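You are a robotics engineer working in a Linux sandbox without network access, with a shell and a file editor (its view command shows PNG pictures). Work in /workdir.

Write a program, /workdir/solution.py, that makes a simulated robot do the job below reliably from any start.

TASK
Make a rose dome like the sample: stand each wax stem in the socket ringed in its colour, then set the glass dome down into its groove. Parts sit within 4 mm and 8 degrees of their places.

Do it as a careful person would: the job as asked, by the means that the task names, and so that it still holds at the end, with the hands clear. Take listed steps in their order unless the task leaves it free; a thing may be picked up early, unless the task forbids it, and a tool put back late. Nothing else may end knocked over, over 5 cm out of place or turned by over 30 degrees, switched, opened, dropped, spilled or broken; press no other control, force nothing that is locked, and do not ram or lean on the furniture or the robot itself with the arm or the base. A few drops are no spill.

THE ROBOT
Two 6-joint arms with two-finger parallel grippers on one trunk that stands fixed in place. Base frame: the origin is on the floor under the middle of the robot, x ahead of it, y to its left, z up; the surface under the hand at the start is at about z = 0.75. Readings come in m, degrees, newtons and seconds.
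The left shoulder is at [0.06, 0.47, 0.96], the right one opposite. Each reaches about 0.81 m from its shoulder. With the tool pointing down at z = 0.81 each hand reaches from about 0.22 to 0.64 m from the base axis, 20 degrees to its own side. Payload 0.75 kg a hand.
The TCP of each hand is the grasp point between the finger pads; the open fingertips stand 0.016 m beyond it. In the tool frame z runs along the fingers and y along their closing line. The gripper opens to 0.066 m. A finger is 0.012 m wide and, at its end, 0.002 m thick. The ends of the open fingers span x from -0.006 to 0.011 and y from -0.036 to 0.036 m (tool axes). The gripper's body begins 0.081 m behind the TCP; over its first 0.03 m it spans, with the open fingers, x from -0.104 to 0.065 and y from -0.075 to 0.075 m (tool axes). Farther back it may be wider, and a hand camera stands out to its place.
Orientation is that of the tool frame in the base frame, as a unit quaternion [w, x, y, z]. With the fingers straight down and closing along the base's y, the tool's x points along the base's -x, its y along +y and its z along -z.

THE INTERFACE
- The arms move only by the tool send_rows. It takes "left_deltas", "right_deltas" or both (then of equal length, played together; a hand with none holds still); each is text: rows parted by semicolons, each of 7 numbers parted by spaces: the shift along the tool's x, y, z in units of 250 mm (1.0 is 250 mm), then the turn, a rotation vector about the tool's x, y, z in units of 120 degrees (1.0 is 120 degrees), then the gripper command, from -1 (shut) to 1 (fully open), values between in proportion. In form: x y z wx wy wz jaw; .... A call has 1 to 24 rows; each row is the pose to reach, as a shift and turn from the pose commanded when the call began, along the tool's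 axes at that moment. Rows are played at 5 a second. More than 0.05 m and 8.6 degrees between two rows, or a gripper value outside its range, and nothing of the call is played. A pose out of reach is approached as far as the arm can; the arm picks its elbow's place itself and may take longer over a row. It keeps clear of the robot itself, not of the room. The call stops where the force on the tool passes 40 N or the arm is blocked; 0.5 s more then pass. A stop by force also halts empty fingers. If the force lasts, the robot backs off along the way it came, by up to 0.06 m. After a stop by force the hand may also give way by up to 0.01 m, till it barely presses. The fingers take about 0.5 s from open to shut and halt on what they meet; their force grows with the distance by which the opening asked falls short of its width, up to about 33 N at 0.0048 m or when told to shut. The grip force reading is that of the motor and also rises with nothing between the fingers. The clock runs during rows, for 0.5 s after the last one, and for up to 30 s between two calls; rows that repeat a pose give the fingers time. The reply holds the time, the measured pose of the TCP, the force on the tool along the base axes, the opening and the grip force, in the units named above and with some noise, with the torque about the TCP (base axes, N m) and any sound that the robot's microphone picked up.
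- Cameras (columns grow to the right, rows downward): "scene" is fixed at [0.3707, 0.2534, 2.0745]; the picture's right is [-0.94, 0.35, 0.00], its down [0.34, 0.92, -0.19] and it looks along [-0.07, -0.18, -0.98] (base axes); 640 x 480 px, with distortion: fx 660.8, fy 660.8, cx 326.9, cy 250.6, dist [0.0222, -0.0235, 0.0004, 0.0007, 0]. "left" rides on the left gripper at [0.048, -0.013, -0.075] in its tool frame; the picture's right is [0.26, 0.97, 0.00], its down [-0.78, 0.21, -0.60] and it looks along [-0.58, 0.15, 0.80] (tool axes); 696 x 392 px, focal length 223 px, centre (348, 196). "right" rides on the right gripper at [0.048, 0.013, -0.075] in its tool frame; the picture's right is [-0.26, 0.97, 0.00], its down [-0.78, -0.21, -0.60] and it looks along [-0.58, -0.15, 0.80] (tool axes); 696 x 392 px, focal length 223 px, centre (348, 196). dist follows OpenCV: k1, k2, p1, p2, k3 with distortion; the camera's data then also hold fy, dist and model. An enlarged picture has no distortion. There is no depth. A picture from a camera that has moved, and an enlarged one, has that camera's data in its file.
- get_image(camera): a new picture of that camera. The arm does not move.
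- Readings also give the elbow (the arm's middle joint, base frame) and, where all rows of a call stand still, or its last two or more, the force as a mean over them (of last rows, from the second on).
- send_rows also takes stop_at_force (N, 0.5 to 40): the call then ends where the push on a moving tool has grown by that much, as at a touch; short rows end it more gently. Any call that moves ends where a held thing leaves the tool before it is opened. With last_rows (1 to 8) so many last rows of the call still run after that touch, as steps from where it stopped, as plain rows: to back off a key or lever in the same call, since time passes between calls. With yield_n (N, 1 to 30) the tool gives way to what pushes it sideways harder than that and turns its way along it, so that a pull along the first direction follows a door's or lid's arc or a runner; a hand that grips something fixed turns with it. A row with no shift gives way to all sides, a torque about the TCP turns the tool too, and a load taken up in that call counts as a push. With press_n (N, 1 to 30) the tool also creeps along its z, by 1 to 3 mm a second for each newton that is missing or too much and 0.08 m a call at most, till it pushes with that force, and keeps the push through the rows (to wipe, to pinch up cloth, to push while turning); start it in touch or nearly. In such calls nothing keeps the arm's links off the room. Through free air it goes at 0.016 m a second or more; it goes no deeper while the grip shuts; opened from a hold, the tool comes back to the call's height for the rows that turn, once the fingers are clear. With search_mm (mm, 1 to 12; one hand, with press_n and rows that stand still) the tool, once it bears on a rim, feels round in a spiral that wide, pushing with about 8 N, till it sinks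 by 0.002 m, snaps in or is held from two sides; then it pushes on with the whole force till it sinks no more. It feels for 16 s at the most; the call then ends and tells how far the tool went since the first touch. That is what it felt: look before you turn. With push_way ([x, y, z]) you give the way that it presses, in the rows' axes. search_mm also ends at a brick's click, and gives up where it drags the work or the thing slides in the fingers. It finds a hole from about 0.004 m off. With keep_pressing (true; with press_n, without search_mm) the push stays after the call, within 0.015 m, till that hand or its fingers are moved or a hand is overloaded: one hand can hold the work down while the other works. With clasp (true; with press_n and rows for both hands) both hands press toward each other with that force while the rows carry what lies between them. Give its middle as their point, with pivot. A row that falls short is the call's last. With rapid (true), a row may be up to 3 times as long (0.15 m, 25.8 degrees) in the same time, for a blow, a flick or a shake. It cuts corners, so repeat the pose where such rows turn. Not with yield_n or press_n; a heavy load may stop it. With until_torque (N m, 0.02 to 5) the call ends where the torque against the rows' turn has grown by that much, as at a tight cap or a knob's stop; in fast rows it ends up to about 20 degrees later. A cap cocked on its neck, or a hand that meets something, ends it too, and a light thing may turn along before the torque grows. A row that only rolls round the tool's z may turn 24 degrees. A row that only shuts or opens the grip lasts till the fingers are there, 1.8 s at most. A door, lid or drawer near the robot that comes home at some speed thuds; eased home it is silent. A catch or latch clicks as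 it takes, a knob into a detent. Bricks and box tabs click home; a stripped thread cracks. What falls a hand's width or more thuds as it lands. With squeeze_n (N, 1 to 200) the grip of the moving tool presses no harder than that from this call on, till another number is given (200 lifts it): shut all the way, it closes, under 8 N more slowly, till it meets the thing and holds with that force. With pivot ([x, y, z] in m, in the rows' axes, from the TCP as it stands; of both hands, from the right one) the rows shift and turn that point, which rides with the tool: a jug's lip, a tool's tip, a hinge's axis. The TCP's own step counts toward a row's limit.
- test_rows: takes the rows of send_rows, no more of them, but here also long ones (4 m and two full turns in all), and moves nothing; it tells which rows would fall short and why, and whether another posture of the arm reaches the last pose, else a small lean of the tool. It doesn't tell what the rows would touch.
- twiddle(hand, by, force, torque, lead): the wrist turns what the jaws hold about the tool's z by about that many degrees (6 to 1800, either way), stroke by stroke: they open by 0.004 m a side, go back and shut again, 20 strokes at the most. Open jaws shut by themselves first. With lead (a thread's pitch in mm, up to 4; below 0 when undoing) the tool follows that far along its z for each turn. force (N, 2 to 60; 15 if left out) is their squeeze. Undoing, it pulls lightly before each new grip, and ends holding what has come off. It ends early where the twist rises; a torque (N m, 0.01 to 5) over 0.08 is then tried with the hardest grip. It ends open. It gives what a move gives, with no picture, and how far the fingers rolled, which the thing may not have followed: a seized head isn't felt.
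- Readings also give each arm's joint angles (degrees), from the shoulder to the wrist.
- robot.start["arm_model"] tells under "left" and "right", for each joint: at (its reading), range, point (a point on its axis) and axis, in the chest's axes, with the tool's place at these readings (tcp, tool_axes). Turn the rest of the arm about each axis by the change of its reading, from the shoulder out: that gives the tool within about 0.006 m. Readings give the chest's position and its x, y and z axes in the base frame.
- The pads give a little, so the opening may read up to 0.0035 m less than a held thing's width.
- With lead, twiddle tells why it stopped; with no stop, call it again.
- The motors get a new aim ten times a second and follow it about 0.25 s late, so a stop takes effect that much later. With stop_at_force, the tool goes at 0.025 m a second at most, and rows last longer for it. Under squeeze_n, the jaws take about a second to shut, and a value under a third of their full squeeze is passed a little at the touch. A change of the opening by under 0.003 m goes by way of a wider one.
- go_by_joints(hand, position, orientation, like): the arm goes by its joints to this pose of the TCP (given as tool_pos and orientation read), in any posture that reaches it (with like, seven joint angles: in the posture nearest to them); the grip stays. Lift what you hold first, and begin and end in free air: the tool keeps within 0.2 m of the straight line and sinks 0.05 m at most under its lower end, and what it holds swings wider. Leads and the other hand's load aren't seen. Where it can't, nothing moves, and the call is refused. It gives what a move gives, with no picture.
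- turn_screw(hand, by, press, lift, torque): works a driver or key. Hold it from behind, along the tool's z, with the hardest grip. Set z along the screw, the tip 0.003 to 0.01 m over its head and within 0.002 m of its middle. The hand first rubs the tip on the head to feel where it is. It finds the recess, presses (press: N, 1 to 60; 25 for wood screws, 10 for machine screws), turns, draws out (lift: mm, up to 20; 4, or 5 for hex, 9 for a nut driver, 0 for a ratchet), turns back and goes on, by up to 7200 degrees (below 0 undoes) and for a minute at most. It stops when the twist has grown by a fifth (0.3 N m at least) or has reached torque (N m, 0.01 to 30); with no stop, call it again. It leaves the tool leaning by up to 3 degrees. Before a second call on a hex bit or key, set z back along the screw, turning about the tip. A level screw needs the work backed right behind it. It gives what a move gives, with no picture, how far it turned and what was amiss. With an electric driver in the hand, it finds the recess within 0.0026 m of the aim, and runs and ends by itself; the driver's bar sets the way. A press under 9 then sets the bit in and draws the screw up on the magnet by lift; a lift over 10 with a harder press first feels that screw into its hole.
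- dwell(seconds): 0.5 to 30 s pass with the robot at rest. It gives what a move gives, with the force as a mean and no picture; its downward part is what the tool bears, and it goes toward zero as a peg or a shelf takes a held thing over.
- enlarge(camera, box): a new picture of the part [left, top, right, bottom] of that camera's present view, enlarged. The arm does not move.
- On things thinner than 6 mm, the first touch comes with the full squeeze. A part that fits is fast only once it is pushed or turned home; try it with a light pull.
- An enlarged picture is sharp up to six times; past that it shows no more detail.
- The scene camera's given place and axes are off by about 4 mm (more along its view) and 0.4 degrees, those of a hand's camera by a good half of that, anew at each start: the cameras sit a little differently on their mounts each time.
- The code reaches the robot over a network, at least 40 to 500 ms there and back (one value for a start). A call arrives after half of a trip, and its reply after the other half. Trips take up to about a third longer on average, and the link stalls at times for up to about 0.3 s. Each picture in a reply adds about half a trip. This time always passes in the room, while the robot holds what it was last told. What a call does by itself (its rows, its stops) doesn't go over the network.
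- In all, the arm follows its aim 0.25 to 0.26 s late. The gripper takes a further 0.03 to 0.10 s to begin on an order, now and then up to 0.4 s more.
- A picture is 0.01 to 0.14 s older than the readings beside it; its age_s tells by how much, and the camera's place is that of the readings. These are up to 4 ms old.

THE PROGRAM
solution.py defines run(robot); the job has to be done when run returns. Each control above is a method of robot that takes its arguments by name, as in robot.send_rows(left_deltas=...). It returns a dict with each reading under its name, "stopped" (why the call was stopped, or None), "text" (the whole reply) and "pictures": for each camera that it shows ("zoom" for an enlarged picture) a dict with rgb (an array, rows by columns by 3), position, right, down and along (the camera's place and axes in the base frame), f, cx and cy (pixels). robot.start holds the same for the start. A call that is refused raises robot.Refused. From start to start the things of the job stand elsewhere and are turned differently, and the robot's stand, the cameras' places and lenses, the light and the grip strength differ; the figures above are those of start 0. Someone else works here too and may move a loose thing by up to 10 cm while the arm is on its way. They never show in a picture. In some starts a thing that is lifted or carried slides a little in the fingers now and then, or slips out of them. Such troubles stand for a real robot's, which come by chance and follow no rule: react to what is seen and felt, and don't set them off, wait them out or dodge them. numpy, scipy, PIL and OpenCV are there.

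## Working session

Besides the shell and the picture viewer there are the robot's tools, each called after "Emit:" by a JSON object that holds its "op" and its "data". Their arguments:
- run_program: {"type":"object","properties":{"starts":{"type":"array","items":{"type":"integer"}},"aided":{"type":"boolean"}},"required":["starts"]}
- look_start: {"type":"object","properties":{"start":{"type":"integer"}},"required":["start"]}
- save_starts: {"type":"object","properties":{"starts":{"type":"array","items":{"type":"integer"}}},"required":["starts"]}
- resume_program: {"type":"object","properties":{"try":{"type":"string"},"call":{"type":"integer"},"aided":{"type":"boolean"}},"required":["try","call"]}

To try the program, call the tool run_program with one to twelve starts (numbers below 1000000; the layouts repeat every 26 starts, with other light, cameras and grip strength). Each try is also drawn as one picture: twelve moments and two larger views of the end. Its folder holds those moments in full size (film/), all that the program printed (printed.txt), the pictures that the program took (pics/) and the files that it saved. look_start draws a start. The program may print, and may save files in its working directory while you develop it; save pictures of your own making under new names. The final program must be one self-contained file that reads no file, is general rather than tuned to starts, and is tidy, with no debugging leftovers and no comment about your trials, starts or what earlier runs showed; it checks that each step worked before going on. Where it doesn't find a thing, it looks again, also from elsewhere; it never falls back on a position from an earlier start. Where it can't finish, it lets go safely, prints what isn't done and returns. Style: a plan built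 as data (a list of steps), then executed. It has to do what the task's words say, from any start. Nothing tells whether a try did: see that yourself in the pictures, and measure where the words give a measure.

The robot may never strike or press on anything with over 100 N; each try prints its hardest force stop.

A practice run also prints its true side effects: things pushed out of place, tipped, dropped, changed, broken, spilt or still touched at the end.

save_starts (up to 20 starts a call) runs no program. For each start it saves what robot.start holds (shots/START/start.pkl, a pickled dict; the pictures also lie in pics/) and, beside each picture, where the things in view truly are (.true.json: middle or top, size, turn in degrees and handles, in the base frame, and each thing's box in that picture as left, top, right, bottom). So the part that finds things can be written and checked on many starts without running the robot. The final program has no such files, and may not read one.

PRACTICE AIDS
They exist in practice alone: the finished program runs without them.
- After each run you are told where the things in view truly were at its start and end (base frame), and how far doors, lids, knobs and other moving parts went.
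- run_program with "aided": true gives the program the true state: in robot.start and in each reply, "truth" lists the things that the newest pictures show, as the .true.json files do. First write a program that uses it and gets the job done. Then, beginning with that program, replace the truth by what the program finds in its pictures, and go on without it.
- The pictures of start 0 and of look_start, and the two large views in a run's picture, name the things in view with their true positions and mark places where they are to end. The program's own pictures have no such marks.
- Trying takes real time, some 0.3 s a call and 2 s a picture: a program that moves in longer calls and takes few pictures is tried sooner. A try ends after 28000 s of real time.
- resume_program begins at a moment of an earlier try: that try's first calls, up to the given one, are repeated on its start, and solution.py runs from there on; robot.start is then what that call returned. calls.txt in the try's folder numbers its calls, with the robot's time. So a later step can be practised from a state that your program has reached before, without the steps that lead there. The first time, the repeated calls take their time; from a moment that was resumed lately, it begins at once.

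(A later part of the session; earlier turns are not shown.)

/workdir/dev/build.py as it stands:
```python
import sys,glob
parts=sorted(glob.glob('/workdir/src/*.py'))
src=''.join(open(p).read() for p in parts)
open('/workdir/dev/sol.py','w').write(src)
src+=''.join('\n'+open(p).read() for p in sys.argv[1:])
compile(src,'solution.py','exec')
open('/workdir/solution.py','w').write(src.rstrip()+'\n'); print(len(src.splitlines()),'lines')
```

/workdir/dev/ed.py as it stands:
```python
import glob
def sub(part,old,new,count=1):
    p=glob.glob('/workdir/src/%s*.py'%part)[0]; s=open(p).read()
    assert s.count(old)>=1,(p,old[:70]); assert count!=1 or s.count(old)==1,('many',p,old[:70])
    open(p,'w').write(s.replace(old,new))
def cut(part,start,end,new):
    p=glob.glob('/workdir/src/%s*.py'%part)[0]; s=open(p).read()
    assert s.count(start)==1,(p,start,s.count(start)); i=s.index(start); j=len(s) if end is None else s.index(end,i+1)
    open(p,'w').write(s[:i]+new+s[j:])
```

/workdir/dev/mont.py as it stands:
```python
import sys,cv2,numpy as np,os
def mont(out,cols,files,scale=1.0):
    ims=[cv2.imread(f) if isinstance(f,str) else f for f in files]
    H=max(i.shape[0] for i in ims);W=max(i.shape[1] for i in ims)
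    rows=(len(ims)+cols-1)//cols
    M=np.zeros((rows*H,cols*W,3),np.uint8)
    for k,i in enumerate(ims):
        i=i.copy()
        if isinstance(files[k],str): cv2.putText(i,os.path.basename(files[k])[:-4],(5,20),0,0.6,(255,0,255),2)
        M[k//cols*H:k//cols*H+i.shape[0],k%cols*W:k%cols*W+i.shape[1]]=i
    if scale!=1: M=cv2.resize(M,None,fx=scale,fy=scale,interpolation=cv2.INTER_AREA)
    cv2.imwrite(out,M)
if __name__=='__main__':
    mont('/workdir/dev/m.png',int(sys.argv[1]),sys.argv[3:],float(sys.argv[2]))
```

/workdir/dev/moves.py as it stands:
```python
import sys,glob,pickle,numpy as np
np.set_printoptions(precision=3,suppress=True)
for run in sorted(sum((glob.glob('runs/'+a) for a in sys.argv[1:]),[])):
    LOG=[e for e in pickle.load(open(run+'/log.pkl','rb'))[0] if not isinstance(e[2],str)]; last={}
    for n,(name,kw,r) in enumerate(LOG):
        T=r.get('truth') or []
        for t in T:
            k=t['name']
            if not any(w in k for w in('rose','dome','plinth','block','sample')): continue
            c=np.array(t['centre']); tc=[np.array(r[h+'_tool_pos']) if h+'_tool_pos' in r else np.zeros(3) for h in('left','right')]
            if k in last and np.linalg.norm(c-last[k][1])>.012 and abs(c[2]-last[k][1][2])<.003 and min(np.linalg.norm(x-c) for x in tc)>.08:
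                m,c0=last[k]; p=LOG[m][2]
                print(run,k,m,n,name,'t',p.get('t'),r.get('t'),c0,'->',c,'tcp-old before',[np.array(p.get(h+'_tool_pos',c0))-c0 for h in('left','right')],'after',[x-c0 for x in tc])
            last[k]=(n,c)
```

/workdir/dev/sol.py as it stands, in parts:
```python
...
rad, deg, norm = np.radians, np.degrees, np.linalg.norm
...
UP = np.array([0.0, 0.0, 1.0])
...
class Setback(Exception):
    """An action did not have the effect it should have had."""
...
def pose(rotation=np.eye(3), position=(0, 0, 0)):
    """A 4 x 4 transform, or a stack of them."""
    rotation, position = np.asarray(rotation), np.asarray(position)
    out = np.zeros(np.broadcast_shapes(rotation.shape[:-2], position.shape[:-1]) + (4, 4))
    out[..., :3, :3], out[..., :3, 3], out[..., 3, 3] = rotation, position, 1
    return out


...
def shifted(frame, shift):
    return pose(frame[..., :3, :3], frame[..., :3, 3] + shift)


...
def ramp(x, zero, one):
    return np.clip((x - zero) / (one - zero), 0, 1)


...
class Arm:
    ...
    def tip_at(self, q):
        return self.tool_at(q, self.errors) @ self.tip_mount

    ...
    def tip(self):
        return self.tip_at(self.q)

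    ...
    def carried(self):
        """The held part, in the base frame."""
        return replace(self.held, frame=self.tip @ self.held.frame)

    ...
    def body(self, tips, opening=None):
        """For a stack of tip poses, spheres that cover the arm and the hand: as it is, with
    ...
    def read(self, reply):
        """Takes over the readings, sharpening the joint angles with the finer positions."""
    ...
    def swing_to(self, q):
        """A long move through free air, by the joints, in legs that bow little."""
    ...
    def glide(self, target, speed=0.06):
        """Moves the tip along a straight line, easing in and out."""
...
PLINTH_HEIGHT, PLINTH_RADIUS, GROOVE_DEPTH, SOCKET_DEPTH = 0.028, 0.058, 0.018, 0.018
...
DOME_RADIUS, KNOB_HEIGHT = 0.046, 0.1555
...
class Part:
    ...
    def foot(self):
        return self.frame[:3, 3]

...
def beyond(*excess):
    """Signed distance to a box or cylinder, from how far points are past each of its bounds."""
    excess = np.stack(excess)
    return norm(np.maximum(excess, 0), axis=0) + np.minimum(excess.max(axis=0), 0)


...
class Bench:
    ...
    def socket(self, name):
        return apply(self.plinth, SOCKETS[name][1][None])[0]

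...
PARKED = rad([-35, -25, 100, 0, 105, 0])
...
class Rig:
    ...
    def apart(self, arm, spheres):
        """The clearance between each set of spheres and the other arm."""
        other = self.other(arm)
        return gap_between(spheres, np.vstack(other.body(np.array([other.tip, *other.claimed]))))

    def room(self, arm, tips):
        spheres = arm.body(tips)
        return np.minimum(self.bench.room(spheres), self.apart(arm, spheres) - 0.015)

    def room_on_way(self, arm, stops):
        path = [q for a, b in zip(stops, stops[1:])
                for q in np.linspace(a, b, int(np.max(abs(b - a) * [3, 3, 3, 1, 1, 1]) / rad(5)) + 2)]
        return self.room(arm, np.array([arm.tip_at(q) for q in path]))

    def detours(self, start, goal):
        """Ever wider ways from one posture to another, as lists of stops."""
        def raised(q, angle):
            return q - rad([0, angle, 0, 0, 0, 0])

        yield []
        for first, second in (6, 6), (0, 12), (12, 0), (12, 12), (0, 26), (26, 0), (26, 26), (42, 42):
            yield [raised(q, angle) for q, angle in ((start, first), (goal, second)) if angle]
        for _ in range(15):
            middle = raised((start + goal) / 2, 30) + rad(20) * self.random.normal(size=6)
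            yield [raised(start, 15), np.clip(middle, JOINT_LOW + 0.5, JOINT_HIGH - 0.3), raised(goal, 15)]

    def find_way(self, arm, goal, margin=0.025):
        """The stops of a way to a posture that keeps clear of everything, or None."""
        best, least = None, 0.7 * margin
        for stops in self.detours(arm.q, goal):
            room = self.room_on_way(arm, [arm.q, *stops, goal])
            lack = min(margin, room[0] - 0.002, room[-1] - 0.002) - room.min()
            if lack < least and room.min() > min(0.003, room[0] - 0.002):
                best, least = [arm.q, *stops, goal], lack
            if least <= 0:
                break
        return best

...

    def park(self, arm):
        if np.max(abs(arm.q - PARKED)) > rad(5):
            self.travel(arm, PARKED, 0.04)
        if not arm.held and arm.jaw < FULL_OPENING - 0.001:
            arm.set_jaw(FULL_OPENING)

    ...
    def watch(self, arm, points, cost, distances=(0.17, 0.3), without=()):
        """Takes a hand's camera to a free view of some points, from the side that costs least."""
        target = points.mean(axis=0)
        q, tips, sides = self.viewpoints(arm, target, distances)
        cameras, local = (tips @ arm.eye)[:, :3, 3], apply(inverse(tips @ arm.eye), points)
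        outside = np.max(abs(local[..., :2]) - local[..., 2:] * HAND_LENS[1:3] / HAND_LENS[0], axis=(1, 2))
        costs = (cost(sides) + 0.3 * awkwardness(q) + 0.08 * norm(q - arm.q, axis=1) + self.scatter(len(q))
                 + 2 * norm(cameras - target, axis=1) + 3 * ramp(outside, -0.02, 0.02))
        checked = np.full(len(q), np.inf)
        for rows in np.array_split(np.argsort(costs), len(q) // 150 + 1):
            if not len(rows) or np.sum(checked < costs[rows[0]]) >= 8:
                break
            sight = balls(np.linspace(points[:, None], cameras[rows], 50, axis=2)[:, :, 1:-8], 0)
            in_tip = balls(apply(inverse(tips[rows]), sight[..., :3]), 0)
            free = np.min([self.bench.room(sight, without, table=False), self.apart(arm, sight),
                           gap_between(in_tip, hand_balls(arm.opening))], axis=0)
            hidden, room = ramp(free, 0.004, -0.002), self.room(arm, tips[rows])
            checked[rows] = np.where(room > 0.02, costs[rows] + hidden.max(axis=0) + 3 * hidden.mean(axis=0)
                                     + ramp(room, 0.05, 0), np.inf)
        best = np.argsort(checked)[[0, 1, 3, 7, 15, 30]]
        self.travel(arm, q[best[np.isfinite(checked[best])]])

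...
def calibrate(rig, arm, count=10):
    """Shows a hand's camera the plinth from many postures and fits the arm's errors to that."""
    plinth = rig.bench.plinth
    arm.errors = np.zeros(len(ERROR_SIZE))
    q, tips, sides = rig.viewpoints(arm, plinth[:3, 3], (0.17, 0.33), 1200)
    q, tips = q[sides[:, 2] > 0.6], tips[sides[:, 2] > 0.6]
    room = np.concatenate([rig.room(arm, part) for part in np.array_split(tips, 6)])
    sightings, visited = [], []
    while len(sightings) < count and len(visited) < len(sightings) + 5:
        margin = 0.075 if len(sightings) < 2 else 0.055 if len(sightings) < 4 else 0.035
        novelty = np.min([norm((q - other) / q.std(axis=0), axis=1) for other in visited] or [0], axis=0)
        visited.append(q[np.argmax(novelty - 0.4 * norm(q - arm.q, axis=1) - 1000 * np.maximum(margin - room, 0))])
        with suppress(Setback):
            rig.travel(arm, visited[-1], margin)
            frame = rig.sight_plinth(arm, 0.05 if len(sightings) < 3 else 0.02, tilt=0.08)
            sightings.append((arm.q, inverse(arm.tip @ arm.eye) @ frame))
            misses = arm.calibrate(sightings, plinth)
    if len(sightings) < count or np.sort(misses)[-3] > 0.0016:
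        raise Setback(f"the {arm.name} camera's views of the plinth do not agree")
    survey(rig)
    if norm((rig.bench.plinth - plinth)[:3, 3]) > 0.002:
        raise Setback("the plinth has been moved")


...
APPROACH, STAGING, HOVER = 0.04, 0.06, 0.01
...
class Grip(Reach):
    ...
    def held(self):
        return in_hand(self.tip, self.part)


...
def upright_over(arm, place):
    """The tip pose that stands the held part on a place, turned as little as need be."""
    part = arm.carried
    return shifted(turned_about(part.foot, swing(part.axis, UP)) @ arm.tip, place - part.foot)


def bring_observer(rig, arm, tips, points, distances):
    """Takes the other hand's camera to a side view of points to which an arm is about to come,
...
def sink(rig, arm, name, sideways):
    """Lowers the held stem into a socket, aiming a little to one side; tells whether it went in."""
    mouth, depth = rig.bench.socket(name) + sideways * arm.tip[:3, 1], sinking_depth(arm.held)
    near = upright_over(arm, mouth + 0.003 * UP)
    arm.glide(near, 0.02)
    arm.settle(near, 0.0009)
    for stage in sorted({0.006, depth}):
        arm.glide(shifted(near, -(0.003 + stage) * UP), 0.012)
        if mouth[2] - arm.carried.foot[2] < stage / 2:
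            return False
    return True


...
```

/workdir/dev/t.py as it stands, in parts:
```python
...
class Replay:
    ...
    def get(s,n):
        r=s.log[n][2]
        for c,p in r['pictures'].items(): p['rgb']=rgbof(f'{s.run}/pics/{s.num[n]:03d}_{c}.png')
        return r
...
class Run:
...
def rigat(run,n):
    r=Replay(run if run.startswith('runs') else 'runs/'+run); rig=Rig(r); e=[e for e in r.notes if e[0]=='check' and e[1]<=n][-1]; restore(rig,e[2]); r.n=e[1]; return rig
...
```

```bash
cd /workdir; python3 dev/moves.py '018*' '017*' | sed 's/array//g'; grep -n -E "survey|cal " runs/018_start{35,47,50}/trace.txt | cut -c1-100
```

```text
runs/017_start12 glass dome 86 87 go_by_joints t None 109.7 [ 0.505 -0.134  0.833] -> [ 0.425 -0.154  0.833] tcp-old before [([0., 0., 0.]), ([0., 0., 0.])] after [([-0.268,  0.728,  0.304]), ([-0.09 ,  0.038,  0.102])]
runs/017_start12 red wax rose stem 87 88 dwell t 109.7 110.7 [ 0.387 -0.02   0.759] -> [ 0.402 -0.021  0.759] tcp-old before [([-0.15 ,  0.614,  0.378]), ([ 0.028, -0.076,  0.176])] after [([-0.15 ,  0.614,  0.378]), ([ 0.028, -0.076,  0.175])]
runs/017_start22 pink wax rose stem 534 535 send_rows t 804.9 806.8 [0.531 0.113 0.759] -> [0.517 0.119 0.759] tcp-old before [([-0.044,  0.123,  0.008]), ([-0.294, -0.707,  0.378])] after [([-0.044,  0.121,  0.046]), ([-0.294, -0.707,  0.378])]
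runs/018_start47 red wax rose stem 127 128 send_rows t 173.7 175.5 [0.268 0.131 0.759] -> [0.25  0.134 0.759] tcp-old before [([-0.003,  0.104,  0.007]), ([-0.031, -0.725,  0.376])] after [([-0.004,  0.104,  0.044]), ([-0.031, -0.725,  0.376])]
runs/018_start50 red wax rose stem 128 129 send_rows t 211.9 213.9 [ 0.411 -0.146  0.759] -> [ 0.427 -0.142  0.759] tcp-old before [([-0.175,  0.74 ,  0.376]), ([-0.04 ,  0.109,  0.008])] after [([-0.175,  0.74 ,  0.376]), ([-0.039,  0.109,  0.045])]
runs/018_start35/trace.txt:1:[10 11] survey [485.4 -22.5] dome [ 511.3 -202.9] [('r', 348, 89), ('y'
runs/018_start35/trace.txt:3:[50 78] cal left [0.1 0.2 0.4 0.1 0.2 0.3 2.6 0.3 0.3 0.3]
runs/018_start35/trace.txt:4:[59 88] survey [485.3 -22.5] dome [ 511.3 -202.9] [('r', 348, 89), ('y'
runs/018_start35/trace.txt:5:[96 143] cal right [0.2 0.2 0.1 0.3 0.2 0.3 0.3 0.3 0.4 0.9]
runs/018_start35/trace.txt:6:[107 154] survey [485.3 -22.5] dome [ 511.3 -202.9] [('r', 348, 89), ('
runs/018_start35/trace.txt:8:[113 160] survey [485.3 -22.5] dome [ 511.3 -202.9] [('r', 348, 89), ('
runs/018_start47/trace.txt:1:[10 10] survey [399.2 -27.5] dome [ 341.4 -224.6] [('r', 271, 123), ('y
runs/018_start47/trace.txt:3:[48 72] cal left [0.1 0.4 0.6 0.3 0.3 0.5 0.2 0.4 0.2 0.3]
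runs/018_start47/trace.txt:4:[56 80] survey [399.2 -27.5] dome [ 341.4 -224.6] [('r', 271, 123), ('y
runs/018_start47/trace.txt:5:[97 136] cal right [0.2 0.8 1.  0.1 0.8 1.  0.6 0.6 0.3 0.4]
runs/018_start47/trace.txt:6:[105 143] survey [399.2 -27.5] dome [ 341.4 -224.5] [('r', 271, 123), (
runs/018_start47/trace.txt:8:[111 149] survey [399.2 -27.5] dome [ 341.4 -224.6] [('r', 271, 123), (
runs/018_start50/trace.txt:1:[10 11] survey [483.7  31.6] dome [ 526.3 -136.2] [('r', 401, -146), ('
runs/018_start50/trace.txt:3:[48 86] cal left [0.2 0.4 0.2 0.3 0.4 0.2 0.1 0.2 0.4 0.3]
runs/018_start50/trace.txt:4:[56 93] survey [483.7  31.6] dome [ 526.4 -136.2] [('r', 401, -146), ('
runs/018_start50/trace.txt:5:[94 158] cal right [0.3 0.3 1.8 0.4 0.5 0.3 0.2 0.1 1.1 0.4]
runs/018_start50/trace.txt:6:[104 170] survey [483.7  31.6] dome [ 526.4 -136.2] [('r', 401, -146), 
runs/018_start50/trace.txt:8:[110 177] survey [483.7  31.6] dome [ 526.4 -136.2] [('r', 401, -146), 
```

```bash
cd /workdir; python3 - <<'EOF'
exec(open('/workdir/dev/t.py').read())
np.set_printoptions(precision=3)
R=Run('018_start35'); last=None
for n in range(110,156):
    name,kw,r=R.log[n]; d=[t['centre'] for t in r.get('truth') or [] if 'dome' in t['name']]
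    if name in('go_by_joints','send_rows') and n>132: print(n,name,r.get('t'),d,r.get('left_tool_pos'),r.get('right_tool_pos'))
EOF
```

```text
133 go_by_joints 192.3 [[0.521, -0.199, 0.833]] [0.5726, 0.1435, 0.8537] [0.2372, -0.5942, 1.1333]
134 go_by_joints 193.8 [[0.521, -0.199, 0.833]] [0.57, 0.1238, 0.876] [0.237, -0.5941, 1.1333]
135 go_by_joints 196.0 [[0.521, -0.199, 0.833]] [0.4453, -0.0271, 0.899] [0.237, -0.5942, 1.1333]
136 go_by_joints 197.0 [[0.521, -0.199, 0.833]] [0.4408, -0.0179, 0.8364] [0.237, -0.5942, 1.1333]
137 go_by_joints 211.3 [[0.521, -0.199, 0.833]] [0.4397, -0.0167, 0.8323] [0.4662, -0.5023, 1.0289]
138 go_by_joints 213.5 [[0.521, -0.199, 0.833]] [0.4396, -0.0166, 0.832] [0.4218, -0.172, 0.9712]
139 go_by_joints 214.6 [[0.467, -0.166, 0.834]] [0.4395, -0.0166, 0.8319] [0.4153, -0.1773, 0.8744]
149 go_by_joints 236.8 [[0.456, -0.144, 0.833]] [0.4389, -0.0163, 0.8302] [0.3929, -0.1823, 0.8579]
```

```bash
cd /workdir; cat > /tmp/e.py <<'EOF'
exec(open('/workdir/dev/ed.py').read())
sub('80','''    for stage in sorted({0.006, depth}):
        arm.glide(shifted(near, -(0.003 + stage) * UP), 0.012)
        if mouth[2] - arm.carried.foot[2] < stage / 2:
''','''    for aim, least in (0.006, 0.0012), (depth, max(depth - 0.005, 0.004)):
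        arm.glide(shifted(near, -(0.003 + aim) * UP), 0.012)
        if mouth[2] - arm.carried.foot[2] < least:
''')
cut('60','    def room(self, arm, tips):','    def detours','''    def room(self, arm, tips):
        """An arm's clearance at each tip pose. Room beside the glass, which tips easily, counts for less."""
        spheres, dome = arm.body(tips), self.bench.dome
        room = np.minimum(self.bench.room(spheres), self.apart(arm, spheres) - 0.015)
        if dome:
            offset, radius = spheres[..., :3] - dome.foot, spheres[..., 3]
            berth = beyond(0.3 * (norm(offset[..., :2], axis=-1) - DOME_RADIUS - radius),
                           offset[..., 2] - dome.length - radius)
            room = np.minimum(room, 0.021 + np.maximum(berth.min(axis=1), 0))
        return room

''')
cut('60','    def find_way(','    def park(','''    def find_way(self, arm, goal, margin):
        """The stops of a way to a posture that keeps a margin from everything but near its ends, or None."""
        best, least = None, 0.7 * margin
        for detour in self.detours(arm.q, goal):
            stops = [arm.q, *detour, goal]
            tips = np.array([arm.tip_at(q) for a, b in zip(stops, stops[1:])
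                             for q in np.linspace(a, b, int(np.max(abs(b - a) * [3, 3, 3, 1, 1, 1]) / rad(5)) + 2)])
            room = self.room(arm, tips)
            due = np.min([room[end] + 0.25 * norm((tips - tips[end])[:, :3, 3], axis=1) for end in (0, -1)], axis=0)
            lack = np.max(np.minimum(due, margin) - room)
            if lack < least and room.min() > min(0.003, room[0] - 0.002):
                best, least = stops, lack
            if least < 0.004:
                break
        return best

    def travel(self, arm, goals, margin=0.05):
        """Brings an arm to the first of some postures to which there is a way."""
        way = next(filter(None, (self.find_way(arm, goal, wanted) for wanted in (margin, margin / 2)
                                 for goal in np.atleast_2d(goals))), None)
        if way is None:
            raise Setback(f"there is no free way for the {arm.name} arm")
        for stop in way[1:]:
            arm.swing_to(stop)

''')
sub('60','self.travel(arm, PARKED, 0.04)','self.travel(arm, PARKED)')
sub('60','''+ ramp(room, 0.05, 0), np.inf)''','''+ 2 * ramp(room, 0.05, 0), np.inf)''')
sub('60','''else 0.035
''','''else 0.045
''')
EOF
python3 /tmp/e.py; python3 dev/build.py dev/hook.py
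python3 - <<'EOF'
exec(open('/workdir/dev/t.py').read())
import time,cProfile,pstats
rig=rigat('018_start35',140); b=rig.bench
arm,obs=rig.arms; obs.q=PARKED.copy()
def sw(q): obs.q=q; print(deg(q).round(),obs.tip[:3,3],rig.room(obs,obs.tip[None]))
obs.swing_to=sw; name='right sprig'
sight_held=lambda *a:True
marks = b.socket(name) + np.outer([0.002, HOVER + 0.003, arm.held.length - SOCKET_DEPTH], UP)
p=cProfile.Profile(); p.enable()
bring_observer(rig, arm, [upright_over(arm, b.socket(name) + HOVER * UP)],np.vstack([marks, arm.carried.foot - 0.003 * UP]), (0.17, 0.33))
p.disable(); pstats.Stats(p).sort_stats('tottime').print_stats(5)
EOF
```

```text
2076 lines
[-35. -40. 100.   0. 105.   0.] [ 0.1824 -0.5721  1.1719] [0.0462]
[  5. -34. 107.   2.  88. -72.] [ 0.2888 -0.4508  1.1255] [0.0563]
[  26.   -5.  115.   61.   34. -133.] [ 0.4174 -0.176   1.0409] [0.0421]
[  26.   10.  115.   61.   34. -133.] [ 0.4218 -0.1736  0.9182] [0.0314]
         363014 function calls (362966 primitive calls) in 8.144 seconds

   Ordered by: internal time
   List reduced from 260 to 5 due to restriction <5>

   ncalls  tottime  percall  cumtime  percall filename:lineno(function)
      467    2.255    0.005    6.686    0.014 <string>:1043(distance_to_balls)
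     1544    2.161    0.001    2.161    0.001 {built-in method scipy.spatial._distance_pybind.cdist_euclidean}
    10674    2.088    0.000    2.088    0.000 {method 'reduce' of 'numpy.ufunc' objects}
      518    0.306    0.001    0.435    0.001 <string>:1092(cylinder)
```

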